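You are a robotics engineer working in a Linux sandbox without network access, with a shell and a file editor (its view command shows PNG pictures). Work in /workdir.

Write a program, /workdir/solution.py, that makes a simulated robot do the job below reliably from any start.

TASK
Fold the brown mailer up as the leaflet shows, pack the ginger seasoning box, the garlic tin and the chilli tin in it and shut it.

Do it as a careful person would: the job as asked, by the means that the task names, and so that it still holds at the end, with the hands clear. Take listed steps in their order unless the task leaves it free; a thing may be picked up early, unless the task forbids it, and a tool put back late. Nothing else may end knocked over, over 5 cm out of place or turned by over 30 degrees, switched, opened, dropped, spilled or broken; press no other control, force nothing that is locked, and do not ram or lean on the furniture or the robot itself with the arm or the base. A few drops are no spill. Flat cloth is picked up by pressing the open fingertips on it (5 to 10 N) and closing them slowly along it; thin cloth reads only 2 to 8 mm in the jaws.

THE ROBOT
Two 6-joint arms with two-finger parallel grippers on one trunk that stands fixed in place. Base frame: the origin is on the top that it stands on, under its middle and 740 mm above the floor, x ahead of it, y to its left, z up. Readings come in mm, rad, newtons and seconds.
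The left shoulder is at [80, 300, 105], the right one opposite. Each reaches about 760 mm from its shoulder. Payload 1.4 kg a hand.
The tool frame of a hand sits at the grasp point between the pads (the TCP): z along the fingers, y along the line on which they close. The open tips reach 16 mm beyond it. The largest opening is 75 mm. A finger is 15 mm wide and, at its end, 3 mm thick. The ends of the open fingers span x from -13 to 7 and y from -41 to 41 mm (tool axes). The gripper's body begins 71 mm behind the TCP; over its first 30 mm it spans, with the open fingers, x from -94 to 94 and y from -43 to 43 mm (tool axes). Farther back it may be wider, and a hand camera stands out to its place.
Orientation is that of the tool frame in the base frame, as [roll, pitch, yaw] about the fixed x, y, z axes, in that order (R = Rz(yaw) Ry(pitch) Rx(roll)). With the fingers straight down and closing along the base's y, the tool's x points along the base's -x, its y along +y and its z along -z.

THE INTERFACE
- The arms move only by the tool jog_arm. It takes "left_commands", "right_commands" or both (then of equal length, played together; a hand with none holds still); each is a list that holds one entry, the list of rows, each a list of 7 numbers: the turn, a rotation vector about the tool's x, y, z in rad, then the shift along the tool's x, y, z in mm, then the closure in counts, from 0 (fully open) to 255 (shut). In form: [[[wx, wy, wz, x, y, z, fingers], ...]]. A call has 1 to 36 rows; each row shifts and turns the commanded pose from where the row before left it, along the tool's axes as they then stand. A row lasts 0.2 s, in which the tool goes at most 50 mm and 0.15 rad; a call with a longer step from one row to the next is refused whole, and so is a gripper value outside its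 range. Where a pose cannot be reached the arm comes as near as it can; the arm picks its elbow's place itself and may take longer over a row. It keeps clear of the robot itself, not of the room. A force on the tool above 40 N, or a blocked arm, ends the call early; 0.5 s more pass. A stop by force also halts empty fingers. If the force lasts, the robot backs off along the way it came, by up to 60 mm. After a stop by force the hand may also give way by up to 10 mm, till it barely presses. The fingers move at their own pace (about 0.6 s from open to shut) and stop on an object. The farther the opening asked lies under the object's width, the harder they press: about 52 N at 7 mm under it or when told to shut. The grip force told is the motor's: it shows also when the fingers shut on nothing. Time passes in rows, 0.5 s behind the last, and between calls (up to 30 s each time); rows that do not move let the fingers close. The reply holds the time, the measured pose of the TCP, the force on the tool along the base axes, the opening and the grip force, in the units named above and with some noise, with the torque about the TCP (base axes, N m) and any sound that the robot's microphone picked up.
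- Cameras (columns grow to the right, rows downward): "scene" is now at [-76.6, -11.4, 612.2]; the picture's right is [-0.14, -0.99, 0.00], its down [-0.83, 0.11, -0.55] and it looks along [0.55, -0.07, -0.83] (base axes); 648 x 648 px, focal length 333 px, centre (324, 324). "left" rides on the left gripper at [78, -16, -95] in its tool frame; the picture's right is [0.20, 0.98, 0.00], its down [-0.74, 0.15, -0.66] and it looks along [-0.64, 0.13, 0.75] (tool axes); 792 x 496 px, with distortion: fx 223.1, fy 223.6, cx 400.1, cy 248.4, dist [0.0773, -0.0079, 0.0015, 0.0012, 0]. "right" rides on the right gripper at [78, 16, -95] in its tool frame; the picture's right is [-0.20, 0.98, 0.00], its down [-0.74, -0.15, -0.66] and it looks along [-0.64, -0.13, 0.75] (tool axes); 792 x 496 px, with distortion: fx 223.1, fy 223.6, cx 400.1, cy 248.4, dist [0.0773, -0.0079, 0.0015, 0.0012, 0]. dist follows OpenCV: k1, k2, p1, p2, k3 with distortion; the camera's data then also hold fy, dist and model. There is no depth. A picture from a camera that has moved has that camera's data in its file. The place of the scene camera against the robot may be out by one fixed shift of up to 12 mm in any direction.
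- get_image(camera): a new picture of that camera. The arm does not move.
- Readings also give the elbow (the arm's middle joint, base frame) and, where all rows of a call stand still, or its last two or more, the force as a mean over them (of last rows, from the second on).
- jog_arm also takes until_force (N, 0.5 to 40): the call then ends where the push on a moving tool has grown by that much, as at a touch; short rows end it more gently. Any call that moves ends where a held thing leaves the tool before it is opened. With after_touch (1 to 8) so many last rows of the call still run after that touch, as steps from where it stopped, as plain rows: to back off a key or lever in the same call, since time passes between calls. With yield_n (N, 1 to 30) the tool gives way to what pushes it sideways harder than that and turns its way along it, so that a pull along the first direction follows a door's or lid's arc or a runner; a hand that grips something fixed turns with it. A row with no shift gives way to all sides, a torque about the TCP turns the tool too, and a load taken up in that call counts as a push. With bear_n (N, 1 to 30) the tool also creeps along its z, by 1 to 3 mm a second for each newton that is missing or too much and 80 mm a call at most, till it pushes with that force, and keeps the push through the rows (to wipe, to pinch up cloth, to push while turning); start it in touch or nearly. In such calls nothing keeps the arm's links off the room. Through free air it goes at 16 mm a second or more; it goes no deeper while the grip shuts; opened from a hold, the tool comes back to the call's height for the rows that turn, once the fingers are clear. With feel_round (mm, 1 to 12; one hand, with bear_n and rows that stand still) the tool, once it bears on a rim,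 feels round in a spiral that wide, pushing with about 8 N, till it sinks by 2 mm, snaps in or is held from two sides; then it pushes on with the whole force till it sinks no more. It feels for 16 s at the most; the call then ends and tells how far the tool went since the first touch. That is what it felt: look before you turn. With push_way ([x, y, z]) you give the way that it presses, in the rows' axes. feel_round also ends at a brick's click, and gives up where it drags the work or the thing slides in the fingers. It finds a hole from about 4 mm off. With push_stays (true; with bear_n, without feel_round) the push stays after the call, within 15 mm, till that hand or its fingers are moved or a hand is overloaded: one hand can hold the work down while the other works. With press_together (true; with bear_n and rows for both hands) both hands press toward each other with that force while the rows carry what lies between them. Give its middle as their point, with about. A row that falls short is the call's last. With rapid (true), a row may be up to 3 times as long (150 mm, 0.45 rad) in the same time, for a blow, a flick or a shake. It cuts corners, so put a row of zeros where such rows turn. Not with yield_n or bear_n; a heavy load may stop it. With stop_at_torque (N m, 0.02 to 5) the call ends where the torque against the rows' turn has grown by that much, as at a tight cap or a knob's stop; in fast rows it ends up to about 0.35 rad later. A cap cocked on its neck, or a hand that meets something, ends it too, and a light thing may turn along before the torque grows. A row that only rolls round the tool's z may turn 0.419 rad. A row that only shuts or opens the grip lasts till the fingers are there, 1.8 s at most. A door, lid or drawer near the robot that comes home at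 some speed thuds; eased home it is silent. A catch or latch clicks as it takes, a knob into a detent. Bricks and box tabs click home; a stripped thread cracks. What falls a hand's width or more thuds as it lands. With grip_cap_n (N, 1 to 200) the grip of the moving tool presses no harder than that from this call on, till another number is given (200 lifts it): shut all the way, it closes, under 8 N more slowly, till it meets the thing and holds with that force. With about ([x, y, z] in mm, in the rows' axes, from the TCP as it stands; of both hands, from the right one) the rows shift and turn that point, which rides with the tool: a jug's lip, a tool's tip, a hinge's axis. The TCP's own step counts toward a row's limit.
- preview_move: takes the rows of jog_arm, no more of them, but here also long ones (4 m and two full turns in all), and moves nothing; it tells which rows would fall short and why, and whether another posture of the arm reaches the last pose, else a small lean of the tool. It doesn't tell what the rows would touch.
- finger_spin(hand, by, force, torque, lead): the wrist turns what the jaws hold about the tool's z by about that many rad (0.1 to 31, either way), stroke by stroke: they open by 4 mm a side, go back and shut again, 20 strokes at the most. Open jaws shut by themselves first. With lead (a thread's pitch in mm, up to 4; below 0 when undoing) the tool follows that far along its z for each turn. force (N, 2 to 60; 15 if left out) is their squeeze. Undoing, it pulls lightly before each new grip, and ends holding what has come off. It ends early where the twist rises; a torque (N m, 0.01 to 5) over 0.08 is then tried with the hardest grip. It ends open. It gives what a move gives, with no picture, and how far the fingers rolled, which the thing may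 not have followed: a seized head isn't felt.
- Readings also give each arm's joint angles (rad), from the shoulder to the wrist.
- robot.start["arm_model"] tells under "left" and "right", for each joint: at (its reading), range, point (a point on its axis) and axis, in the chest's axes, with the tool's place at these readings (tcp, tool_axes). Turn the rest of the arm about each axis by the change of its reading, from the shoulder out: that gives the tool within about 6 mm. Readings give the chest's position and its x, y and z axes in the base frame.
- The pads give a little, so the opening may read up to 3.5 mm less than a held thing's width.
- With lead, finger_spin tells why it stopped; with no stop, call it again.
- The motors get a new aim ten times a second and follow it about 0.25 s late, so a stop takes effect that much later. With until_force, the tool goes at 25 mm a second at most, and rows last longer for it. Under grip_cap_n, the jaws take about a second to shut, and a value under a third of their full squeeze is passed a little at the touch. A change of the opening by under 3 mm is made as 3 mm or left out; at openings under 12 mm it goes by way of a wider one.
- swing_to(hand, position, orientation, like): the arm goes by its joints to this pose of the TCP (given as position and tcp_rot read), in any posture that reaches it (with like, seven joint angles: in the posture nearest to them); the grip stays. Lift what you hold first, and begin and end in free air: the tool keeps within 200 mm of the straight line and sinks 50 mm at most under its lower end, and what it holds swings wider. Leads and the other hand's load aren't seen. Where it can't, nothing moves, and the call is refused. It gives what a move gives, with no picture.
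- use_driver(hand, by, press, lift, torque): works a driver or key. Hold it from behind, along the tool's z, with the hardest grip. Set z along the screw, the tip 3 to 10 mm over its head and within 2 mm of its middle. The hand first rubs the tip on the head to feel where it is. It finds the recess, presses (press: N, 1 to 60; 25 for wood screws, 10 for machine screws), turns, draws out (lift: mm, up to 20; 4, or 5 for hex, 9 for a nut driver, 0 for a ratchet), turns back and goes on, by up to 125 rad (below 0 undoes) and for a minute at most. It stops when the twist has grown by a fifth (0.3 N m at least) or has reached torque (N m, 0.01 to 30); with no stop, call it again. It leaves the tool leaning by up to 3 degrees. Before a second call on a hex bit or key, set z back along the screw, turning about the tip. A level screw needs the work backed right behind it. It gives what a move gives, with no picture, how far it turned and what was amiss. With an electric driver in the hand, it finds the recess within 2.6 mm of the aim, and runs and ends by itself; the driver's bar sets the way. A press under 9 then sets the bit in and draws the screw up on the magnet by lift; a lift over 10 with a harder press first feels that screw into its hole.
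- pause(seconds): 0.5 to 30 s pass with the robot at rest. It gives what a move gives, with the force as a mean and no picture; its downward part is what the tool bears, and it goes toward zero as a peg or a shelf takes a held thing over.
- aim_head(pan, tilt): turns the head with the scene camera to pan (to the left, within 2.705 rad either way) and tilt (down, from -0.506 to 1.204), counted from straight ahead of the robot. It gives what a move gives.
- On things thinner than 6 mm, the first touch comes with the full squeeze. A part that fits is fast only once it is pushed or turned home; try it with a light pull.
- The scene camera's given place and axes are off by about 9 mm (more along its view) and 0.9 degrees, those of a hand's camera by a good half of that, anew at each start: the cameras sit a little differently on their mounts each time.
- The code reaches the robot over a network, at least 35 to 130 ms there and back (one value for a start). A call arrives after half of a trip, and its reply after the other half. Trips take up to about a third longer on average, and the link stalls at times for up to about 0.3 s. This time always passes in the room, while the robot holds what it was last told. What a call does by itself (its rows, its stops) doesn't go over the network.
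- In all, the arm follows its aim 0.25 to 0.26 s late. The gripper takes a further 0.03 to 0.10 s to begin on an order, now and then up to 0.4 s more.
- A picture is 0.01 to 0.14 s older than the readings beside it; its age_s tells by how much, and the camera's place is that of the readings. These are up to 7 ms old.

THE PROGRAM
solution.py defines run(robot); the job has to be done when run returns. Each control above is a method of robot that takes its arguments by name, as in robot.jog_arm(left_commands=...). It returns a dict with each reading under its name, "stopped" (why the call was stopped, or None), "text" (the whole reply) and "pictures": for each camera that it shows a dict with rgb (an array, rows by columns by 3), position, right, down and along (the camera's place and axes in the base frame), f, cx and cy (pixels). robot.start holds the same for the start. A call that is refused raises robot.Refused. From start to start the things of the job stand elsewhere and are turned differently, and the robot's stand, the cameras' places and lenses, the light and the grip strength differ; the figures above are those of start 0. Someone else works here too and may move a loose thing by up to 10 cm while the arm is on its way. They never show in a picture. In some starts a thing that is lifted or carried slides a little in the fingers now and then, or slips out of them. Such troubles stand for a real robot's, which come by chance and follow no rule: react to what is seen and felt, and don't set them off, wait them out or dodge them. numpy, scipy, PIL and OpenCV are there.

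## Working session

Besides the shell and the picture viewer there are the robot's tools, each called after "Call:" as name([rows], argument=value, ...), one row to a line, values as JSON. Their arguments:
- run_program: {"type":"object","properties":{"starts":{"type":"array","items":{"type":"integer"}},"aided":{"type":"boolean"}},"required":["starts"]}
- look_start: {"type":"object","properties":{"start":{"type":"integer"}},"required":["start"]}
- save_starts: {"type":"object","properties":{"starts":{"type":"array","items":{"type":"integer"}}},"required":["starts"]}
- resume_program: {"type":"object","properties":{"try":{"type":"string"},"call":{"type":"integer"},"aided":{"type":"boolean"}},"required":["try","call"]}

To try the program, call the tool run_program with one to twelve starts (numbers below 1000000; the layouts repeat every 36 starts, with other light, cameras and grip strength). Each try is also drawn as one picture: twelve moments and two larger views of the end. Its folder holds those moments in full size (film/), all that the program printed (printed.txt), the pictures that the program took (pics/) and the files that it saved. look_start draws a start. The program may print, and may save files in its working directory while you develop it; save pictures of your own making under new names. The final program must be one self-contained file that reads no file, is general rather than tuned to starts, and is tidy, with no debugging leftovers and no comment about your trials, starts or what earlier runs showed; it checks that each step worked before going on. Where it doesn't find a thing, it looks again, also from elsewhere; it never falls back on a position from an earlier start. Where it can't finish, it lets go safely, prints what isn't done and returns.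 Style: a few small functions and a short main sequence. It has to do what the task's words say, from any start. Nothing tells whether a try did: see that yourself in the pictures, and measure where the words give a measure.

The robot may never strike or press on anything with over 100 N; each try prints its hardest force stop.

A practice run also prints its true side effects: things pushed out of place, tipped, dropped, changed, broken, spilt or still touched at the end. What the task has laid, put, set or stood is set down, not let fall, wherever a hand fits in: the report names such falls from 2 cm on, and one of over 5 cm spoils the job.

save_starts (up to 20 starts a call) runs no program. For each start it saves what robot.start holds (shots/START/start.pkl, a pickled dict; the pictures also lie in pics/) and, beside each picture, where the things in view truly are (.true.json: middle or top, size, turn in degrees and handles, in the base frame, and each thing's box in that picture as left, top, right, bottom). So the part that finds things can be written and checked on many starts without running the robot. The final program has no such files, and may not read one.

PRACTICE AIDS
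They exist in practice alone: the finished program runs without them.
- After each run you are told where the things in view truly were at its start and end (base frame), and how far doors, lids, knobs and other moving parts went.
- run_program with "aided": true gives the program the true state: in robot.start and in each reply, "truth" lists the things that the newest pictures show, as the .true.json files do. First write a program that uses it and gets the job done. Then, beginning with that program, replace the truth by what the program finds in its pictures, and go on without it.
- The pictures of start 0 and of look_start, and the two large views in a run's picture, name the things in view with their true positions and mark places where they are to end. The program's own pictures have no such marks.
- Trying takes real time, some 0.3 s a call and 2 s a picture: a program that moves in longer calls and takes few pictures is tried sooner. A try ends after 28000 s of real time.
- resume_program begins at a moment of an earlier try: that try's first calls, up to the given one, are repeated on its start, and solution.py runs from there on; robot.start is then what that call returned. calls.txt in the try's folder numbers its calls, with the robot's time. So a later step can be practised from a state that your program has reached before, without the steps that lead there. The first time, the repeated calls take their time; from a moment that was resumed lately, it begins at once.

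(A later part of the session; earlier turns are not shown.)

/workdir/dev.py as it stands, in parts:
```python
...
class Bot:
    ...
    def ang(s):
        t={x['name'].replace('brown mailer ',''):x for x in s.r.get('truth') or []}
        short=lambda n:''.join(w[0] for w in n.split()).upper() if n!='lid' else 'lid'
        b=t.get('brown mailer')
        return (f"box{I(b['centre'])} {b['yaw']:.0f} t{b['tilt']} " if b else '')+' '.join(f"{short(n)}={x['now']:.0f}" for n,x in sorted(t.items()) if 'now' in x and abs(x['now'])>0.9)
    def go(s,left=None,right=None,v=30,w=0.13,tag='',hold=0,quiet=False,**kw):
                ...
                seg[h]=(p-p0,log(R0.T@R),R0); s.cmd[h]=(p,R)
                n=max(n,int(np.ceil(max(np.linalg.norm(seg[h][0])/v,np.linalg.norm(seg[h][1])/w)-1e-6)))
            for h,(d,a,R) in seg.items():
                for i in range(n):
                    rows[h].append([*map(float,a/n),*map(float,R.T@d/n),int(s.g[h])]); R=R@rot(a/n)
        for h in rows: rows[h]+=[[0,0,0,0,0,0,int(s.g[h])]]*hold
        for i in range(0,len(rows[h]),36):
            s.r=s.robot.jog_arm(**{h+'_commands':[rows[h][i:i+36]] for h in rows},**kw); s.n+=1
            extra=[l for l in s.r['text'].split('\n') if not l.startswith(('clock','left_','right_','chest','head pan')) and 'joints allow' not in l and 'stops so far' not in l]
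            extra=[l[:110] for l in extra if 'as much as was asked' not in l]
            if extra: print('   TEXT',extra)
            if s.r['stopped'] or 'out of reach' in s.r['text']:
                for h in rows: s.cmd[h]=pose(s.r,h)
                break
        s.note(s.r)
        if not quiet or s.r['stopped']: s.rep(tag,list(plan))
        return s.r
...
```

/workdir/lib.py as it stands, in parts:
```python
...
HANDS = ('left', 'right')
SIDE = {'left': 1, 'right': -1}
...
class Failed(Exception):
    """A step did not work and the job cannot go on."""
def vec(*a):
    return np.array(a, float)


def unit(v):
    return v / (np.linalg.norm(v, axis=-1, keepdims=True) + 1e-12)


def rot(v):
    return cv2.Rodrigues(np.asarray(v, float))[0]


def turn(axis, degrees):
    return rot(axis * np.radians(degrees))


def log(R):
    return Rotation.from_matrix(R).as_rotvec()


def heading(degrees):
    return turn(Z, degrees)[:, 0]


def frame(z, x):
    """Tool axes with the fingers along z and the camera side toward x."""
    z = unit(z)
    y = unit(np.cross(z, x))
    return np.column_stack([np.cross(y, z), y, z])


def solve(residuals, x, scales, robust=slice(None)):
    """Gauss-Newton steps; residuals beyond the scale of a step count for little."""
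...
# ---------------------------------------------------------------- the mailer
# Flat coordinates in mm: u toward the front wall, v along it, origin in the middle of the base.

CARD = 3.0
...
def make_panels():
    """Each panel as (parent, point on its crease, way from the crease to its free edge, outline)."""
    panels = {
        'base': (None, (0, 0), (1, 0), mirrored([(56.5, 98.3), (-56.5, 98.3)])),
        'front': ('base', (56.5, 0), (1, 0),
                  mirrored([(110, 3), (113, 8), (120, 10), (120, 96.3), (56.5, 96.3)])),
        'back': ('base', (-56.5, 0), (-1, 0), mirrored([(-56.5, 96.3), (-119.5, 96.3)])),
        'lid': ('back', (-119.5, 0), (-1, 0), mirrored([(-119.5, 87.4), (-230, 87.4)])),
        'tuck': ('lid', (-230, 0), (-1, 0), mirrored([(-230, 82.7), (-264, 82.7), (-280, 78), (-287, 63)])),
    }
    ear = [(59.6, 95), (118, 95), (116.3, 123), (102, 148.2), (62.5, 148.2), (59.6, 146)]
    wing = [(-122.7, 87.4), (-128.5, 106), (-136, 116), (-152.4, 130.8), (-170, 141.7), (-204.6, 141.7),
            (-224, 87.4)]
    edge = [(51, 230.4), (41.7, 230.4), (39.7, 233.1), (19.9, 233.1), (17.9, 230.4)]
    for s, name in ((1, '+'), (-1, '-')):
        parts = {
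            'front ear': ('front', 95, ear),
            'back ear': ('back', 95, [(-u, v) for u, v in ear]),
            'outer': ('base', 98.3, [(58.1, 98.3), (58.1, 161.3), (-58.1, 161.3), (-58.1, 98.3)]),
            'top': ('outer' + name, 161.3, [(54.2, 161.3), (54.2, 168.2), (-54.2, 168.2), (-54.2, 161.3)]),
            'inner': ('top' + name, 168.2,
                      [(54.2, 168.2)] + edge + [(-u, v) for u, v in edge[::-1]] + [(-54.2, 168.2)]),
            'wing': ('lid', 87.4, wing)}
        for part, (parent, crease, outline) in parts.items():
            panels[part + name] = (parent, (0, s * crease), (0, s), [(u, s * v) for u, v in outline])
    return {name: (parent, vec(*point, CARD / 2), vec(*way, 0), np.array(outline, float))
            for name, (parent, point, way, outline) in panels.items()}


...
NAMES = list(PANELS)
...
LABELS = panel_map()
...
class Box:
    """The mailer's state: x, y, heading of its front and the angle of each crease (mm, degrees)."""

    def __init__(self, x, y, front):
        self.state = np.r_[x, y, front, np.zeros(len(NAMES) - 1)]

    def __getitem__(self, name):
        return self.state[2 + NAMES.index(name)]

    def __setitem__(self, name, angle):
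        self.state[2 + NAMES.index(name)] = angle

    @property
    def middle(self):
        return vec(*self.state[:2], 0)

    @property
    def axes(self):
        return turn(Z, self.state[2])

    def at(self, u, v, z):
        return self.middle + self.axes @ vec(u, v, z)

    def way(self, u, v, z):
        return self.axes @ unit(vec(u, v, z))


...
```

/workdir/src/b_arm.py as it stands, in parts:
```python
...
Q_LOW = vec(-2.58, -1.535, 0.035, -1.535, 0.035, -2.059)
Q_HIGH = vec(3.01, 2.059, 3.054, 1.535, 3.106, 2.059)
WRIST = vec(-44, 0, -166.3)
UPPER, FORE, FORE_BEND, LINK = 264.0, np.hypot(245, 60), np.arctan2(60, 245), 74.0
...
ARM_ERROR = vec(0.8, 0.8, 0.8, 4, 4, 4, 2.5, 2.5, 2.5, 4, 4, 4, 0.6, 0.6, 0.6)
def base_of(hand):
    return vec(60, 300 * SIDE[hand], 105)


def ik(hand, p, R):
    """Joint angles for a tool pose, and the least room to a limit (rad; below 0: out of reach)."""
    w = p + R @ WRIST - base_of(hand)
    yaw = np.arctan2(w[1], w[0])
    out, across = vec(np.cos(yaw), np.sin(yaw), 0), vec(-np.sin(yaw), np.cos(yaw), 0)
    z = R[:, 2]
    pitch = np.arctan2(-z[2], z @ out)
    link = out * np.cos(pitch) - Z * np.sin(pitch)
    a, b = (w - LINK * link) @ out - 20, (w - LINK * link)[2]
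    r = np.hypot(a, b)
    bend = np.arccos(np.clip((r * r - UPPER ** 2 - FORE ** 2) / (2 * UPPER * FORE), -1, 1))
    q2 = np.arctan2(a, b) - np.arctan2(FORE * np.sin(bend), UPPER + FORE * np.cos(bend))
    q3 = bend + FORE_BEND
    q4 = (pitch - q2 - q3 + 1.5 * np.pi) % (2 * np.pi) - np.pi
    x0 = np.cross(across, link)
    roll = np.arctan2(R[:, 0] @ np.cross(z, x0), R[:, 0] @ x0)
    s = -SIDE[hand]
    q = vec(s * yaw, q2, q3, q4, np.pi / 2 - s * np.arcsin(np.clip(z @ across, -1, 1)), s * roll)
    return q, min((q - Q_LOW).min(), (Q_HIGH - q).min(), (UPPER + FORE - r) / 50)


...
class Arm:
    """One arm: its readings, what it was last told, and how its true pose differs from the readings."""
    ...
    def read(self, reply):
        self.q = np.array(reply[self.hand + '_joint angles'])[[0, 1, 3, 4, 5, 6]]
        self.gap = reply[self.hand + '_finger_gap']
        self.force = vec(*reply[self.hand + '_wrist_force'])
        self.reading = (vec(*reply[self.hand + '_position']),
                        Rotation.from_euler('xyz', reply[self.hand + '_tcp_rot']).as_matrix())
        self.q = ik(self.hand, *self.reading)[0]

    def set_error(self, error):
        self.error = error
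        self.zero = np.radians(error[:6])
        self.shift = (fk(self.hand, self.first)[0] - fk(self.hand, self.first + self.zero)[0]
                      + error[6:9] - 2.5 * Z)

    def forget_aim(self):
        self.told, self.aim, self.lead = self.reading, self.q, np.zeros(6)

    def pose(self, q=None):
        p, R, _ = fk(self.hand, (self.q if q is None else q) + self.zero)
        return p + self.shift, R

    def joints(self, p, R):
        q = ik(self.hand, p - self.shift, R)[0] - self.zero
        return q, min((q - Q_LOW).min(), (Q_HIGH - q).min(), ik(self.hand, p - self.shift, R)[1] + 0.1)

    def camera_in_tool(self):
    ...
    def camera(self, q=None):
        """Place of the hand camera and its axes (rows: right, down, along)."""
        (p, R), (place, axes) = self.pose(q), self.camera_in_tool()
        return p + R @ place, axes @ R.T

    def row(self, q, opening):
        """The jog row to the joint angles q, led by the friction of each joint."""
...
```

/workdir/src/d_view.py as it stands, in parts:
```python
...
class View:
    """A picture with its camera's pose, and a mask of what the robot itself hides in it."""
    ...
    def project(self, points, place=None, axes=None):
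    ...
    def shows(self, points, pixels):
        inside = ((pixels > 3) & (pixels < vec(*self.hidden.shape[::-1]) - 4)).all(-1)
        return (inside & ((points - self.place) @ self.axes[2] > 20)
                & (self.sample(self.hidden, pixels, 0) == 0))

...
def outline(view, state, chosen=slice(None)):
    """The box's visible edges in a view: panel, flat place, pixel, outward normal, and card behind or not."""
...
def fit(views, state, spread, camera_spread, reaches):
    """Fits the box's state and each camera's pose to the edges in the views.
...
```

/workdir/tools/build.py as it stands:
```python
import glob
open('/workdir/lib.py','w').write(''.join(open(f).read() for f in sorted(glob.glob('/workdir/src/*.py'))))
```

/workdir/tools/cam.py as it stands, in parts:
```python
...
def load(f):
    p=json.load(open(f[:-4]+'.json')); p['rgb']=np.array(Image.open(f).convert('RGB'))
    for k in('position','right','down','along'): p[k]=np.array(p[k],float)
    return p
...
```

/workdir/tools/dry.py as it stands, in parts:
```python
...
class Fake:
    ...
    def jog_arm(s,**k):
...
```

```bash
cd /workdir && cat >> src/d_view.py <<'E'
def table_map(view, height, step=5.0):
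    """The picture laid on a level plane: the points, their colours and whether each is in sight."""
    x, y = np.meshgrid(np.arange(-200, 620, step), np.arange(-700, 760, step), indexing='ij')
    points = np.dstack([x, y, 0 * x + height])
    pixels = view.project(points)
    colours = cv2.remap(view.rgb, *np.float32(pixels).transpose(2, 0, 1), cv2.INTER_LINEAR)
    return points, np.float32(colours), view.shows(points, pixels)


def best_placing(evidence, points, shape, headings):
    """Lays a shape (a square mask about its origin) over a map: best score, place and heading."""
    found, middle = [], (len(shape) - 1) / 2
    for degrees in headings:
        turned = cv2.warpAffine(shape, cv2.getRotationMatrix2D((middle, middle), degrees, 1), shape.shape)
        ring = cv2.dilate(turned, np.ones((9, 9))) - turned
        kernel = turned / turned.sum() - ring / ring.sum()
        score = cv2.filter2D(evidence, -1, kernel, borderType=cv2.BORDER_CONSTANT)
        found.append((score.max(), *points.reshape(-1, 3)[score.argmax(), :2], degrees))
    return max(found)


def find_blank(view):
    """The flat blank in a picture of the scene camera, or None."""
    points, colours, seen = table_map(view, CARD)
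    warm = (colours[..., 0] - colours[..., 2]) / (colours.sum(2) + 20)
    warm -= np.median(warm[seen & (abs(points[..., 0] - 150) < 150)].clip(max=np.percentile(warm[seen], 40)))
    shape = np.float32(np.pad(LABELS >= 0, ((25, 176), (75, 76)))[::5, ::5])
    evidence = np.float32((np.clip(warm / 0.15, 0, 1) - 0.5) * seen)
    _, *placing = best_placing(evidence, points, shape, range(-180, 180, 4))
    box = Box(*placing)
    box.state, share, _ = fit([view], box.state, np.r_[20, 20, 5, np.zeros(16)], (0.1, 0.01), (10, 6, 4, 3))
    return box if share > 0.4 else None


E
cat > src/e_rig.py <<'E'
# ---------------------------------------------------------------- moving

TIP = 16.0
OPEN, SHUT = 75.0, 0.0


def lean(toward, degrees, camera):
    """Tool axes: fingers down with the camera on the given side, then leant to point toward a way."""
    return turn(unit(np.cross(toward, Z)), degrees) @ frame(-Z, camera)


def tip_at(point, R, opening, finger=0):
    """The goal that puts one fingertip (+1, -1: on that side of the tool's y; 0: their middle) at a point."""
    return point - R @ vec(0, finger * opening / 2, TIP), R, opening


class Rig:
    """The robot, moved in true poses."""

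    def __init__(self, robot):
        self.robot = robot
        self.arms = {hand: Arm(hand, robot.start) for hand in HANDS}
        self.sightings = []

    def take(self, reply):
        for arm in self.arms.values():
            arm.read(reply)
        return reply

    def play(self, plans, hold=0, **options):
        """Runs each hand's list of (joint angles, opening). Gives why it ended early, or None."""
        count = max(map(len, plans.values())) + hold
        for first in range(0, count, 36):
            rows = {hand + '_commands': [[self.arms[hand].row(*plan[min(i, len(plan) - 1)])
                                          for i in range(first, min(first + 36, count))]]
                    for hand, plan in plans.items()}
            reply = self.take(self.robot.jog_arm(**rows, **options))
            if reply['stopped'] or 'out of reach' in reply['text']:
                for hand in plans:
                    self.arms[hand].forget_aim()
                return reply['stopped'] or 'out of reach'
        return None

    def move(self, paths, pace=30, **options):
        """Takes each hand through its goals (place, axes, opening) in straight lines, pace mm to a row."""
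        plans = {hand: [] for hand in paths}
        last = {hand: self.arms[hand].goal for hand in paths}
        for goals in zip(*paths.values()):
            steps = {hand: (p - last[hand][0], log(last[hand][1].T @ R), opening - last[hand][2])
                     for hand, (p, R, opening) in zip(paths, goals)}
            count = max(int(max(np.linalg.norm(shift), 330 * np.linalg.norm(spin), abs(change)) / pace) + 1
                        for shift, spin, change in steps.values())
            for hand, (shift, spin, change) in steps.items():
                p, R, opening = last[hand]
                for s in np.arange(1, count + 1) / count:
                    q, room = self.arms[hand].joints(p + shift * s, R @ rot(spin * s))
                    if room < 0:
                        raise Failed(f'the {hand} arm cannot reach {np.round(p + shift * s)}')
                    plans[hand].append((q, opening + change * s))
            last = dict(zip(paths, goals))
        return self.play(plans, **options)

    def swing(self, goals, floor=60):
        """Takes each hand to its goal by its joints, with the tool no lower than floor on the way."""
        plans = {}
        for hand, (p, R, opening) in goals.items():
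            arm = self.arms[hand]
            q, room = arm.joints(p, R)
            if room < 0:
                raise Failed(f'the {hand} arm cannot reach {np.round(p)}')
            low = min(floor, p[2], arm.goal[0][2])
            plans[hand], last = [], arm.goal
            fine = [arm.pose(arm.aim + (q - arm.aim) * s) for s in np.linspace(0, 1, 150)]
            for place, axes in fine:
                place[2] = max(place[2], low)
            for (place, axes), (ahead, then) in zip(fine, fine[1:]):
                if np.linalg.norm(ahead - last[0]) > 40 or np.linalg.norm(log(then.T @ last[1])) > 0.115:
                    plans[hand].append((arm.joints(place, axes)[0], opening))
                    last = place, axes
            plans[hand].append((q, opening))
        return self.play(plans, hold=1)

    def settle(self, hand, tolerance=1.0):
        """Pushes the joints of a hand in free air the last bit to their aim."""
        arm = self.arms[hand]
        for _ in range(4):
            if np.linalg.norm(arm.pose()[0] - arm.goal[0]) < tolerance:
                break
            arm.lead = np.clip(arm.lead + arm.aim - arm.q, -0.05, 0.05)
            self.play({hand: [(arm.aim, arm.opening)]})

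    def view(self, camera):
        picture = self.robot.get_image(camera=camera)['pictures'][camera]
        if camera in HANDS:
            return View(picture, *self.arms[camera].camera(), self.arms.values())
        axes = np.array([picture[k] for k in ('right', 'down', 'along')])
        return View(picture, vec(*picture['position']), axes, self.arms.values())

    def aim_head(self, point):
        self.take(self.robot.aim_head(pan=float(np.arctan2(point[1], point[0] + 100)), tilt=float(
            np.clip(np.arctan2(610, np.hypot(point[0] + 80, point[1])), 0, 1.2))))

    def park(self, *hands):
        self.swing({hand: (vec(300, 300 * SIDE[hand], 300), lean(X, 45, -X), OPEN) for hand in hands}, 150)


# ---------------------------------------------------------------- calibrating

def survey_poses(arm, box, count):
    """Poses with widely differing wrist angles from which the hand camera sees the blank."""
    random, found = np.random.default_rng(0), []
    for _ in range(4000):
        p = box.middle + random.uniform((-90, -160, 80), (120, 160, 190))
        R = lean(heading(random.uniform(0, 360)), random.uniform(0, 48), heading(random.uniform(0, 360)))
        q, room = arm.joints(p, R)
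        place, axes = arm.camera(q)
        wrist = p + R @ WRIST
        if (room > 0.2 and q[1] > -0.2 and axes[2, 2] < -0.5 and wrist[1] * SIDE[arm.hand] > -60
                and min(np.hypot(*point[:2]) for point in (p, place, wrist)) > 160
                and np.hypot(*(wrist - base_of(arm.hand))[:2]) > 170
                and np.linalg.norm(place - axes[2] * place[2] / axes[2, 2] - box.middle) < 110):
            found.append((q, (p, R, OPEN)))
    chosen = found[:1]
    while found and len(chosen) < count:
        chosen.append(max(found, key=lambda a: min(np.linalg.norm(a[0] - b[0]) for b in chosen)))
    return [goal for _, goal in sorted(chosen, key=lambda a: a[0][5])]


def adjust(rig, box):
    """Fits both arms' errors and the blank's place to where the hand cameras found themselves."""
    places = 1 + max(sighting[0] for sighting in rig.sightings)

    def residuals(x):
        for arm, error in zip(rig.arms.values(), x[:30].reshape(2, 15)):
            arm.set_error(error)
        parts = [x[:30] / np.tile(ARM_ERROR, 2)]
        for index, hand, q, state, place, axes in rig.sightings:
            shift = x[30 + 3 * index:][:3]
            middle, R = vec(*state[:2], 0), turn(Z, shift[2])
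            p, A = rig.arms[hand].camera(q)
            parts += [(middle + R @ (place - middle) + vec(*shift[:2], 0) - p) / 0.9,
                      np.degrees(log(A.T @ axes @ R.T)) / 0.3]
        return np.concatenate(parts + [x[30:] / 50])

    x = solve(residuals, np.zeros(30 + 3 * places), (100, 10, 4, 2, 2), slice(30, None))
    box.state[:3] = rig.sightings[-1][3][:3] + x[-3:]
    return np.median(abs(residuals(x)[30:]))


def calibrate(rig, box, hands, count=7):
    """Looks at the flat blank from several poses of each hand, to learn the arms' errors and its place."""
    index = 1 + max((sighting[0] for sighting in rig.sightings), default=-1)
    for hand in hands:
        before = len(rig.sightings)
        for goal in survey_poses(rig.arms[hand], box, count):
            rig.swing({hand: goal}, 80)
            view = rig.view(hand)
            _, share, matched = fit([view], box.state, np.zeros(19), (20, 5), (30, 25, 15, 15, 8, 4, 2.5))
            if share > 0.6 and matched > 80:
                rig.sightings.append((index, hand, rig.arms[hand].q, box.state.copy(), view.place, view.axes))
        rig.park(hand)
        if len(rig.sightings) < before + count // 2:
            raise Failed(f'the {hand} camera does not see the blank well enough')
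    return adjust(rig, box)


E
python3 - <<'E'
s=open('/workdir/src/b_arm.py').read()
s=s.replace("""        self.q = np.array(reply[self.hand + '_joint angles'])[[0, 1, 3, 4, 5, 6]]
""","")
s=s.replace("""    def joints(self, p, R):
        q = ik(self.hand, p - self.shift, R)[0] - self.zero
        return q, min((q - Q_LOW).min(), (Q_HIGH - q).min(), ik(self.hand, p - self.shift, R)[1] + 0.1)
""","""    @property
    def goal(self):
        return (*self.pose(self.aim), self.opening)

    def joints(self, p, R):
        q, room = ik(self.hand, p - self.shift, R)
        q = q - self.zero
        return q, min((q - Q_LOW).min(), (Q_HIGH - q).min(), room + 0.1)
""")
s=s.replace("(UPPER + FORE - r) / 50)","(UPPER + FORE - 8 - r) / 50)")
open('/workdir/src/b_arm.py','w').write(s)
E
python3 tools/build.py && cat > cal/t2.py <<'E'
import sys,pickle,time,json; sys.path.insert(0,'/workdir')
from lib import *
o=''
for s in range(36):
    st=pickle.load(open(f'/workdir/shots/{s}/start.pkl','rb')); t=json.load(open(f'/workdir/shots/{s}/pics/000_scene.true.json')); t=t if isinstance(t,list) else t['things']
    b=[x for x in t if x['name']=='brown mailer'][0]; P=st['pictures']['scene']; t0=time.time()
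    v=View(P,vec(*P['position']),np.array([P[k] for k in('right','down','along')]),[Arm(h,st) for h in HANDS]); box=find_blank(v)
    o+=f'{s}:'+('None ' if box is None else str(np.round(box.state[:3]-[*b['centre'][:2],b['yaw']-90]).astype(int).tolist())+' ')
print(o,time.time()-t0)
E
python3 cal/t2.py
```

```text
0:None 1:[10, 2, 1] 2:None 3:[4, 4, 0] 4:[-9, 15, 1] 5:None 6:[22, -10, 0] 7:[4, 7, 0] 8:[-2, 6, 1] 9:[-9, 22, 0] 10:[17, 9, 0] 11:[-14, 1, 0] 12:[-4, 10, 0] 13:None 14:[-14, -10, -1] 15:[0, -2, 0] 16:[5, 2, -1] 17:[-5, 0, -1] 18:[-8, 8, 1] 19:[10, 2, 0] 20:[-4, -3, 0] 21:[2, 9, 1] 22:[0, 8, -1] 23:[6, 6, -1] 24:[-5, 11, 1] 25:[2, -13, 0] 26:[-9, 7, 1] 27:[-1, -1, 0] 28:[-7, 22, -1] 29:None 30:[2, -12, 0] 31:None 32:[13, 6, 0] 33:[-2, -5, -1] 34:None 35:[-17, -5, 0]  0.4843404293060303
```

```bash
cd /workdir && sed -i 's/(0.1, 0.01), (10, 6, 4, 3))/(9, 0.9), (10, 6, 4, 3))/; s/np.r_\[20, 20, 5, np.zeros(16)\]/np.r_[60, 60, 20, np.zeros(16)]/; s/    return box if share > 0.4 else None/    box.share = share; return box/' src/d_view.py && python3 tools/build.py && sed -i "s/.tolist())+' ')/.tolist())+f'{box.share:.2f} ')/" cal/t2.py && python3 cal/t2.py
```

```text
0:[16, -8, 0]0.92 1:[13, -2, 1]0.99 2:[7, 10, 0]0.93 3:[11, 4, 0]0.97 4:[6, 19, 0]0.98 5:[11, 9, 0]0.99 6:[4, -6, 0]0.96 7:[6, -1, 0]0.96 8:[-6, 6, 1]0.97 9:[-1, 14, 0]0.97 10:[22, 8, 0]0.98 11:[-11, -7, 0]0.96 12:[5, 8, 0]0.97 13:[15, 5, 0]0.98 14:[5, -14, 0]0.95 15:[0, -7, 0]0.98 16:[8, -4, 0]0.85 17:[1, -5, -1]0.99 18:[0, 4, 1]0.87 19:[4, 1, 0]0.98 20:[15, 0, 0]0.99 21:[0, 4, 1]0.99 22:[11, 3, -1]0.94 23:[6, 3, -1]0.94 24:[12, 8, 1]0.99 25:[3, -10, 0]0.96 26:[5, 10, 1]0.94 27:[10, -8, 0]0.94 28:[-6, 14, 0]0.92 29:[2, -2, 0]0.96 30:[-11, -2, 0]0.95 31:[-10, -5, 1]0.99 32:[12, 9, 0]0.93 33:[8, -2,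 -1]0.91 34:[7, 7, 0]0.99 35:[-1, -7, -1]0.95  0.5080819129943848
```

```bash
cd /workdir && sed -i 's/    box.share = share; return box/    return box if share > 0.6 else None/' src/d_view.py && python3 tools/build.py && cat > spy.py <<'E'
"""Development harness: logs every call, keeps pictures with their arm states, checkpoints."""
import os, sys, pickle, time, traceback, copy
import lib
from lib import *
np.set_printoptions(precision=1,suppress=True,linewidth=220)
import re
_m=re.search(r'start(\d+)',os.getcwd()); START=int(_m.group(1)) if _m else -1
def I(v): return '('+','.join(str(int(round(x))) for x in v)+')'
TN={'front wall':'front','back wall':'back','lid':'lid','tuck flap':'tuck'}
for s,n in(('right','+'),('left','-')):
    TN.update({s+' front ear':'front ear'+n,s+' back ear':'back ear'+n,s+' outer wall':'outer'+n,s+' wall top':'top'+n,s+' inner wall':'inner'+n,s+' lid wing':'wing'+n,s+' wing':'wing'+n})
SH={n:(''.join(w[0] for w in n.rstrip('+-').split()) if 'ear' in n else n.rstrip('+-')[:2])+(n[-1] if n[-1] in '+-' else '') for n in NAMES}
class Spy:
    def __init__(s,robot):
        s.robot=robot; s.start=robot.start; s.Refused=robot.Refused; s.n=0; s.truth={}; s.rig=None; s.clock=0; s.f=open('log.txt','a'); s.note(s.start); s.t0=time.time()
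    def note(s,r):
        for t in r.get('truth') or []: s.truth[t['name'].replace('brown mailer ','')]=t
        s.clock=r.get('clock',s.clock)
    def __getattr__(s,name):
        def call(**k):
            r=getattr(s.robot,name)(**k); s.n+=1; s.note(r)
            extra=[l[:150] for l in r['text'].split('\n') if l and not l.startswith(('clock','left_','right_','chest','head pan')) and 'joints allow' not in l and 'stops so far' not in l and 'as much as was asked' not in l and 'picture' not in l.lower()[:40]]
            if extra and name!='get_image': s.log('   TEXT',extra)
            return r
        return call
    def log(s,*a): print(*a,file=s.f,flush=True)
    def true_state(s):
        b=s.truth.get('brown mailer'); st=np.zeros(19)
        if b: st[:3]=*b['centre'][:2],b['yaw']-90
        for n,t in s.truth.items():
            if n in TN and 'now' in t: st[2+NAMES.index(TN[n])]=t['now']
        return st
    def ang(s):
        b=s.truth.get('brown mailer')
        if not b: return ''
        return f"T{I(b['centre'])}{(b['yaw']-90)%360:.0f}"+(f" t{b['tilt']}" if b['tilt'] else '')+' '+show(s.true_state())
def show(st): return ' '.join(f"{SH[n]}={a:.0f}" for n,a in zip(NAMES[1:],st[3:]) if abs(a)>1.4)
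class DRig(Rig):
    tag=''; loud=True
    def play(s,plans,**k):
        goal={h:s.arms[h].pose(p[-1][0])[0] for h,p in plans.items()}
        r=Rig.play(s,plans,**k)
        if s.loud or r:
            o=f"#{s.robot.n} {s.tag}"
            for h in plans:
                a=s.arms[h]; p,R=a.pose(); o+=f" {h[0].upper()}{I(p+R[:,2]*TIP)} e{I(p-goal[h])} F{I(a.force)} g{a.gap:.0f}"
            s.robot.log(o,'STOP '+r[:60] if r else '','|',s.robot.ang())
        return r
    def view(s,camera):
        v=Rig.view(s,camera); os.makedirs('v',exist_ok=True)
        w=copy.copy(v); w.light=w.brown=None; w.rgb=cv2.imencode('.png',v.rgb)[1]; w.hidden=cv2.imencode('.png',v.hidden)[1]
        w.truth=s.robot.true_state(); w.all=dict(s.robot.truth); w.camera=camera; w.tag=s.tag; w.arms=copy.deepcopy(s.arms); w.box=copy.deepcopy(getattr(s,'box',None))
        pickle.dump(w,open(f'v/{s.robot.n:04d}.pkl','wb'))
        return v
    def say(s,*a): s.robot.log(f'#{s.robot.n} t={s.robot.clock:.0f}',*a,'|',s.robot.ang())
    def mark(s,name):
        d={k:v for k,v in s.__dict__.items() if k!='robot'}
        pickle.dump((d,s.robot.n,s.robot.truth),open(f'mark_{name}.pkl','wb')); s.say('MARK',name)
def load_view(f):
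    w=pickle.load(open(f,'rb')); hid=cv2.imdecode(w.hidden,0)
    v=View(dict(rgb=cv2.imdecode(w.rgb,1),f=w.f[0],fy=w.f[1],cx=w.centre[0],cy=w.centre[1],dist=w.lens),w.place,w.axes,w.arms.values())
    for k in('truth','all','camera','tag','arms','box'): setattr(v,k,getattr(w,k))
    return v
def begin(robot,mark=None):
    spy=Spy(robot)
    if mark:
        d,n,truth=pickle.load(open(mark,'rb')); rig=DRig.__new__(DRig); rig.__dict__.update(d); rig.robot=spy; spy.n=n; spy.truth={**truth,**spy.truth}
    else: rig=DRig(spy)
    return rig
def guarded(f):
    def run(robot):
        try: f(robot)
        except Exception: print(traceback.format_exc()[-700:])
    return run
def draw(view,state,k=1,mask=.0):
    im=(view.rgb*(1-mask*view.hidden[...,None])).astype(np.uint8); im=cv2.resize(im,None,fx=k,fy=k,interpolation=cv2.INTER_CUBIC)
    if state is not None:
        _,_,px,_,oc=outline(view,state)
        for p,o in zip(px,oc): cv2.circle(im,tuple(np.int32(((p+.5)*k-.5)*16).tolist()),14,(0,80,255) if o else (255,0,0),-1,cv2.LINE_AA,4)
    return im
E
python3 - <<'E'
import json,glob
names=set()
for f in glob.glob('/workdir/shots/*/pics/*.true.json'):
    t=json.load(open(f)); t=t if isinstance(t,list) else t['things']
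    names|={x['name'] for x in t}
print(sorted(names))
E
```

```text
['brown mailer', 'brown mailer back wall', 'brown mailer front wall', 'brown mailer inside', 'brown mailer left back ear', 'brown mailer left front ear', 'brown mailer left inner wall', 'brown mailer left lid wing', 'brown mailer left outer wall', 'brown mailer left wall top', 'brown mailer lid', 'brown mailer right back ear', 'brown mailer right front ear', 'brown mailer right inner wall', 'brown mailer right lid wing', 'brown mailer right outer wall', 'brown mailer right wall top', 'chilli tin', 'garlic tin', 'ginger seasoning box', 'white prep board']
```

```bash
cd /workdir && cat > tools/dry.py <<'E'
"""ideal robot, vision stubbed: catches joint limits and crashes before a real run"""
import sys,os,pickle,json,glob,shutil
sys.path.insert(0,'/workdir')
S=int(sys.argv[1]); d=f'/tmp/dry_start{S}'; shutil.rmtree(d,ignore_errors=True); os.makedirs(d); os.chdir(d)
import lib
from lib import *
class Fake:
    class Refused(Exception): pass
    def __init__(s):
        s.start=pickle.load(open(f'/workdir/shots/{S%36}/start.pkl','rb')); T={}
        for f in glob.glob(f'/workdir/shots/{S%36}/pics/*.true.json'):
            t=json.load(open(f))
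            for x in (t if isinstance(t,list) else t['things']): T[x['name']]=x
        s.start['truth']=list(T.values()); s.t=0
        s.P={h:[np.array(s.start[h+'_position']),Rotation.from_euler('xyz',s.start[h+'_tcp_rot']).as_matrix(),75] for h in HANDS}
    def out(s,stopped=None):
        r=dict(s.start,text='',stopped=stopped,clock=s.t)
        for h,(p,R,g) in s.P.items():
            r[h+'_position']=list(p); r[h+'_tcp_rot']=list(Rotation.from_matrix(R).as_euler('xyz')); r[h+'_finger_gap']=g
        return r
    def jog_arm(s,**k):
        s.t+=0.6
        for h in HANDS:
            rows=k.get(h+'_commands',[[]])[0]
            for row in rows:
                assert np.linalg.norm(row[:3])<0.15 and np.linalg.norm(row[3:6])<50,('long row',row)
                s.t+=0.2/len([x for x in k if 'commands' in x])
                p,R,g=s.P[h]; p=p+R@row[3:6]; R=R@rot(row[:3]); g=75*(1-row[6]/255); s.P[h]=[p,R,g]
        return s.out()
    def swing_to(s,hand,position,orientation,**k):
        s.P[hand][:2]=np.array(position),Rotation.from_euler('xyz',orientation).as_matrix(); s.t+=2
        return s.out()
    def __getattr__(s,n): return lambda **k:s.out()
_fit=lib.fit
def fit(views,state,spread,cs,reaches):
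    if views[0].rgb.shape[0]==648 and spread[0]==60: return _fit(views,state,spread,cs,reaches)
    return state,1.0,300
lib.fit=fit
lib.DRY=True
import solution
f=Fake(); solution.run(f); print('dry time',round(f.t))
E
cat > src/f_skills.py <<'E'
# ---------------------------------------------------------------- handling

WORKPLACE = vec(230, 0, 180)


def backed(goal, by, way=None):
    """The same goal, drawn back along the fingers (or shifted along a way)."""
    p, R, opening = goal
    return p + by * (-R[:, 2] if way is None else way), R, opening


def room_for(arm, goals):
    return min(arm.joints(p, R)[1] for p, R, _ in goals)


def drag(rig, hand, start, end, spin, opening=OPEN):
    """Presses both fingertips on a flat thing at start, slides it to end and turns it by spin degrees."""
    def path(degrees):
        return [tip_at(start + (end - start) * s - 4 * Z, frame(-Z, heading(degrees + spin * s)), opening)
                for s in np.linspace(0, 1, 9)]

    goals = max(map(path, range(0, 360, 10)), key=lambda goals: room_for(rig.arms[hand], goals))
    rig.swing({hand: backed(goals[0], 45)})
    rig.move({hand: [backed(goals[0], 12)]})
    rig.settle(hand, 2)
    rig.move({hand: goals[:1]}, 4)
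    rig.move({hand: goals[1:]}, 15, hold=1)
    p, R = rig.arms[hand].pose()
    rig.move({hand: [(p + 8 * Z, R, opening), (p + 90 * Z, R, opening)]})


E
python3 tools/build.py; cat > solution.py <<'E'
import sys; sys.path.insert(0,'/workdir')
from spy import *
def look(rig,box,hand):
    v=rig.view(hand); sp=np.zeros(19); sp[:3]=20,20,8
    st,sh,n=fit([v],box.state,sp,(1,0.3),(30,20,10,5,2.5)); box.state=st; rig.say('look',st[:3],round(sh,2),n)
@guarded
def run(robot):
    rig=begin(robot); box=rig.box=find_blank(rig.view('scene')); rig.say('found',box.state[:3])
    rig.loud=False; rig.park(*HANDS); h='left'
    r=calibrate(rig,box,[h]); rig.say('cal',round(r,2),box.state[:3],rig.arms[h].error); rig.loud=True
    for to in (vec(230,0,box.state[2]),vec(230,0,100),vec(230,0,180)):
        rig.tag='drag'; drag(rig,h,box.at(0,0,3),vec(*to[:2],3),to[2]-box.state[2]); box.state[:3]=to; look(rig,box,h)
    rig.loud=False; rig.park(h); r=calibrate(rig,box,HANDS); rig.say('cal',round(r,2),box.state[:3],rig.arms[h].error,rig.arms['right'].error); rig.loud=True
    rig.mark('placed'); rig.aim_head(box.middle); rig.view('scene')
    cap,deep,pace={19:(12,8,20),20:(20,10,20),21:(12,10,35)}[START%36]
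    d=box.way(1,0,0); ax=np.cross(d,Z); P=box.at(56.5-5,-50,3); R0=turn(ax,-2)@frame(-Z,Y); f=1 if R0[:,1]@d<0 else -1
    g=tip_at(P,R0,OPEN,f); rig.tag='lift'
    rig.swing({h:backed(g,50)}); rig.move({h:[backed(g,6)]}); rig.settle(h,.7); rig.view(h)
    rig.move({h:[backed(g,-deep)]},3,hold=1); rig.view(h)
    rig.play({h:[(rig.arms[h].aim,SHUT)]},hold=6,grip_cap_n=cap); rig.view(h); gap=rig.arms[h].gap
    for A in ((10,20,30,40,50),):
        G=[tip_at(P-deep*Z,turn(ax,a)@R0,gap,f)[:2]+(SHUT,) for a in A]
        rig.move({h:G},pace); rig.view(h); rig.view('scene')
    p,R,_=rig.arms[h].goal; rig.move({h:[(p+Z*deep,R,OPEN),(p+Z*70,R,OPEN)]},75,grip_cap_n=200); rig.view(h)
    for i in range(3): rig.robot.pause(seconds=5); rig.say('wait')
    rig.mark('lifted')
E
python3 tools/dry.py 21 && cut -c1-150 /tmp/dry_start21/log.txt | tail -22
```

```text
Traceback (most recent call last):
  File "/workdir/spy.py", line 72, in run
    try: f(robot)
         ~^^^^^^^
  File "/workdir/solution.py", line 24, in run
    p,R,_=rig.arms[h].goal; rig.move({h:[(p+Z*deep,R,OPEN),(p+Z*70,R,OPEN)]},75,grip_cap_n=200); rig.view(h)
                            ~~~~~~~~^^^^^^^^^^^^^^^^^^^^^^^^^^^^^^^^^^^^^^^^^^^^^^^^^^^^^^^^^^^
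  File "/workdir/lib.py", line 535, in move
    raise Failed(f'the {hand} arm cannot reach {np.round(p + shift * s)}')
lib.Failed: the left arm cannot reach [190.  50.  74.]

dry time 133
#25 drag L(231,-2,43) e(1,-2,-1) F(-1,0,0) g75  | T(212,38,2)37 
#26 drag L(230,-1,9) e(0,-1,-2) F(-1,0,0) g75  | T(212,38,2)37 
#27 drag L(230,0,11) e(0,0,0) F(-1,0,0) g75  | T(212,38,2)37 
#28 drag L(230,-1,-3) e(0,-1,-2) F(-1,0,0) g75  | T(212,38,2)37 
#29 drag L(232,-1,0) e(2,-1,1) F(-1,0,0) g75  | T(212,38,2)37 
#30 drag L(232,0,91) e(0,1,2) F(-1,0,0) g75  | T(212,38,2)37 
#31 t=52 look [230.   0. 100.] 1.0 300 | T(212,38,2)37 
#32 drag L(231,-2,43) e(1,-2,-1) F(-1,0,0) g75  | T(212,38,2)37 
#33 drag L(230,-1,9) e(0,-1,-2) F(-1,0,0) g75  | T(212,38,2)37 
#34 drag L(230,0,11) e(0,0,0) F(-1,0,0) g75  | T(212,38,2)37 
#35 drag L(230,-1,-3) e(0,-1,-2) F(-1,0,0) g75  | T(212,38,2)37 
#36 drag L(232,-1,-1) e(2,-1,0) F(-1,0,0) g75  | T(212,38,2)37 
#37 drag L(232,0,91) e(0,1,2) F(-1,0,0) g75  | T(212,38,2)37 
#38 t=67 look [230.   0. 180.] 1.0 300 | T(212,38,2)37 
#69 t=120 cal 0.0 [230.   0. 180.] [ 0. -0.  0.  0.  0.  0. -0. -0. -0.  0.  0. -0.  0.  0.  0.] [-0. -0. -0.  0. -0. -0.  0.  0.  0. -0.  0.  0. -0. 
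#69 t=120 MARK placed | T(212,38,2)37 
#72 lift L(141,49,50) e(2,-1,-2) F(-1,0,0) g75  | T(212,38,2)37 
#73 lift L(144,50,6) e(3,0,-1) F(-1,0,0) g75  | T(212,38,2)37 
#74 lift L(141,50,8) e(0,0,0) F(-1,0,0) g75  | T(212,38,2)37 
#76 lift L(142,50,-10) e(1,0,-2) F(-1,0,0) g75  | T(212,38,2)37 
#78 lift L(142,50,-10) e(1,0,-2) F(-1,0,0) g0  | T(212,38,2)37 
#80 lift L(178,50,-6) e(-1,0,1) F(-1,0,0) g0  | T(212,38,2)37 
```

```bash
cd /workdir && cat > cal/t3.py <<'E'
import sys; sys.path.insert(0,'/workdir')
from lib import *
def maxphi(h,P,d,cam,beta):
    ax=np.cross(d,Z); R0=lean(-cam,beta,cam) if beta else frame(-Z,cam); f=1 if R0[:,1]@d<0 else -1; best=None
    for a in range(0,80,2):
        p,R,_=tip_at(P,turn(ax,a)@R0,68,f)
        if ik(h,p,R)[1]<0.08: break
        best=a
    return best
for name,P,d,cams in(('front y50',vec(178,50,0),-X,(Y,-Y)),('front y75',vec(178,75,0),-X,(Y,-Y)),('front y-50',vec(178,-50,0),-X,(Y,-Y)),('inner',vec(230,163,0),Y,(X,-X)),('inner x200',vec(200,163,0),Y,(X,-X)),('inner x260',vec(260,163,0),Y,(X,-X))):
  for h in HANDS:
    for cam in cams:
        o=[maxphi(h,P,d,cam,b) for b in(-30,-15,0,10,20,30,40)]
        if any(o): print(name,h,cam,o)
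E
python3 cal/t3.py
```

```text
front y50 left [0. 1. 0.] [4, 28, 44, 52, 58, 66, 72]
front y50 right [-0. -1. -0.] [None, 4, 34, 48, 60, 70, 78]
front y75 left [0. 1. 0.] [12, 32, 44, 52, 58, 64, 70]
front y75 right [-0. -1. -0.] [None, None, 30, 46, 60, 72, 78]
front y-50 left [0. 1. 0.] [None, 4, 34, 48, 60, 70, 78]
front y-50 right [-0. -1. -0.] [4, 28, 44, 52, 58, 66, 72]
inner left [-1. -0. -0.] [22, 36, 44, 48, 52, 56, 60]
inner right [1. 0. 0.] [78, 78, None, None, None, None, None]
inner right [-1. -0. -0.] [None, None, None, None, None, 78, 78]
inner x200 left [1. 0. 0.] [60, None, None, None, None, None, None]
inner x200 left [-1. -0. -0.] [28, 38, 44, 48, 52, 54, 56]
inner x200 right [1. 0. 0.] [78, 78, None, None, None, None, None]
inner x200 right [-1. -0. -0.] [None, None, None, None, None, 78, 78]
inner x260 left [-1. -0. -0.] [16, 32, 42, 48, 54, 60, 64]
inner x260 right [1. 0. 0.] [78, 78, None, None, None, None, None]
inner x260 right [-1. -0. -0.] [None, None, None, None, None, None, 78]
```

```bash
cd /workdir && python3 - <<'E'
s=open('solution.py').read()
s=s.replace("R0=turn(ax,-2)@frame(-Z,Y)","R0=turn(ax,-2)@lean(-Y,10,Y)").replace("(10,20,30,40,50)","(10,20,30,40,47)")
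s=s.replace("[(p+Z*deep,R,OPEN),(p+Z*70,R,OPEN)]","[(p+Z*(deep+3),R,OPEN),(p+Z*60,turn(ax,30)@R0,OPEN)]")
s=s.replace("P=box.at(56.5-5,-50,3)","P=box.at(56.5-5,-50,4)")
open('solution.py','w').write(s)
E
python3 tools/dry.py 21; python3 tools/dry.py 19; python3 tools/dry.py 20
```

```text
 "/workdir/spy.py", line 42, in play
    r=Rig.play(s,plans,**k)
  File "/workdir/lib.py", line 514, in play
    reply = self.take(self.robot.jog_arm(**rows, **options))
                      ~~~~~~~~~~~~~~~~~~^^^^^^^^^^^^^^^^^^^
  File "/workdir/spy.py", line 21, in call
    r=getattr(s.robot,name)(**k); s.n+=1; s.note(r)
  File "/workdir/tools/dry.py", line 26, in jog_arm
    assert np.linalg.norm(row[:3])<0.15 and np.linalg.norm(row[3:6])<50,('long row',row)
           ^^^^^^^^^^^^^^^^^^^^^^^^^^^^^^^^^^^^^^^^^^^^^^^^^^^^^^^^^^^^
AssertionError: ('long row', [-0.16471934041495923, 0.010684201654210497, 0.016026838975893614, -2.112048719409439, -13.725012305410239, -14.981111692358619, 0])

dry time 134
e "/workdir/spy.py", line 42, in play
    r=Rig.play(s,plans,**k)
  File "/workdir/lib.py", line 514, in play
    reply = self.take(self.robot.jog_arm(**rows, **options))
                      ~~~~~~~~~~~~~~~~~~^^^^^^^^^^^^^^^^^^^
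  File "/workdir/spy.py", line 21, in call
    r=getattr(s.robot,name)(**k); s.n+=1; s.note(r)
  File "/workdir/tools/dry.py", line 26, in jog_arm
    assert np.linalg.norm(row[:3])<0.15 and np.linalg.norm(row[3:6])<50,('long row',row)
           ^^^^^^^^^^^^^^^^^^^^^^^^^^^^^^^^^^^^^^^^^^^^^^^^^^^^^^^^^^^^
AssertionError: ('long row', [-0.16471934041496014, 0.010684201654211151, 0.01602683897589228, -2.244159983982719, -14.436075576155822, -15.670507774594258, 0])

dry time 147
le "/workdir/spy.py", line 42, in play
    r=Rig.play(s,plans,**k)
  File "/workdir/lib.py", line 514, in play
    reply = self.take(self.robot.jog_arm(**rows, **options))
                      ~~~~~~~~~~~~~~~~~~^^^^^^^^^^^^^^^^^^^
  File "/workdir/spy.py", line 21, in call
    r=getattr(s.robot,name)(**k); s.n+=1; s.note(r)
  File "/workdir/tools/dry.py", line 26, in jog_arm
    assert np.linalg.norm(row[:3])<0.15 and np.linalg.norm(row[3:6])<50,('long row',row)
           ^^^^^^^^^^^^^^^^^^^^^^^^^^^^^^^^^^^^^^^^^^^^^^^^^^^^^^^^^^^^
AssertionError: ('long row', [-0.1647193404149605, 0.010684201654211105, 0.01602683897589273, -2.112048719409477, -13.725012305409821, -14.981111692358569, 0])

dry time 140
```

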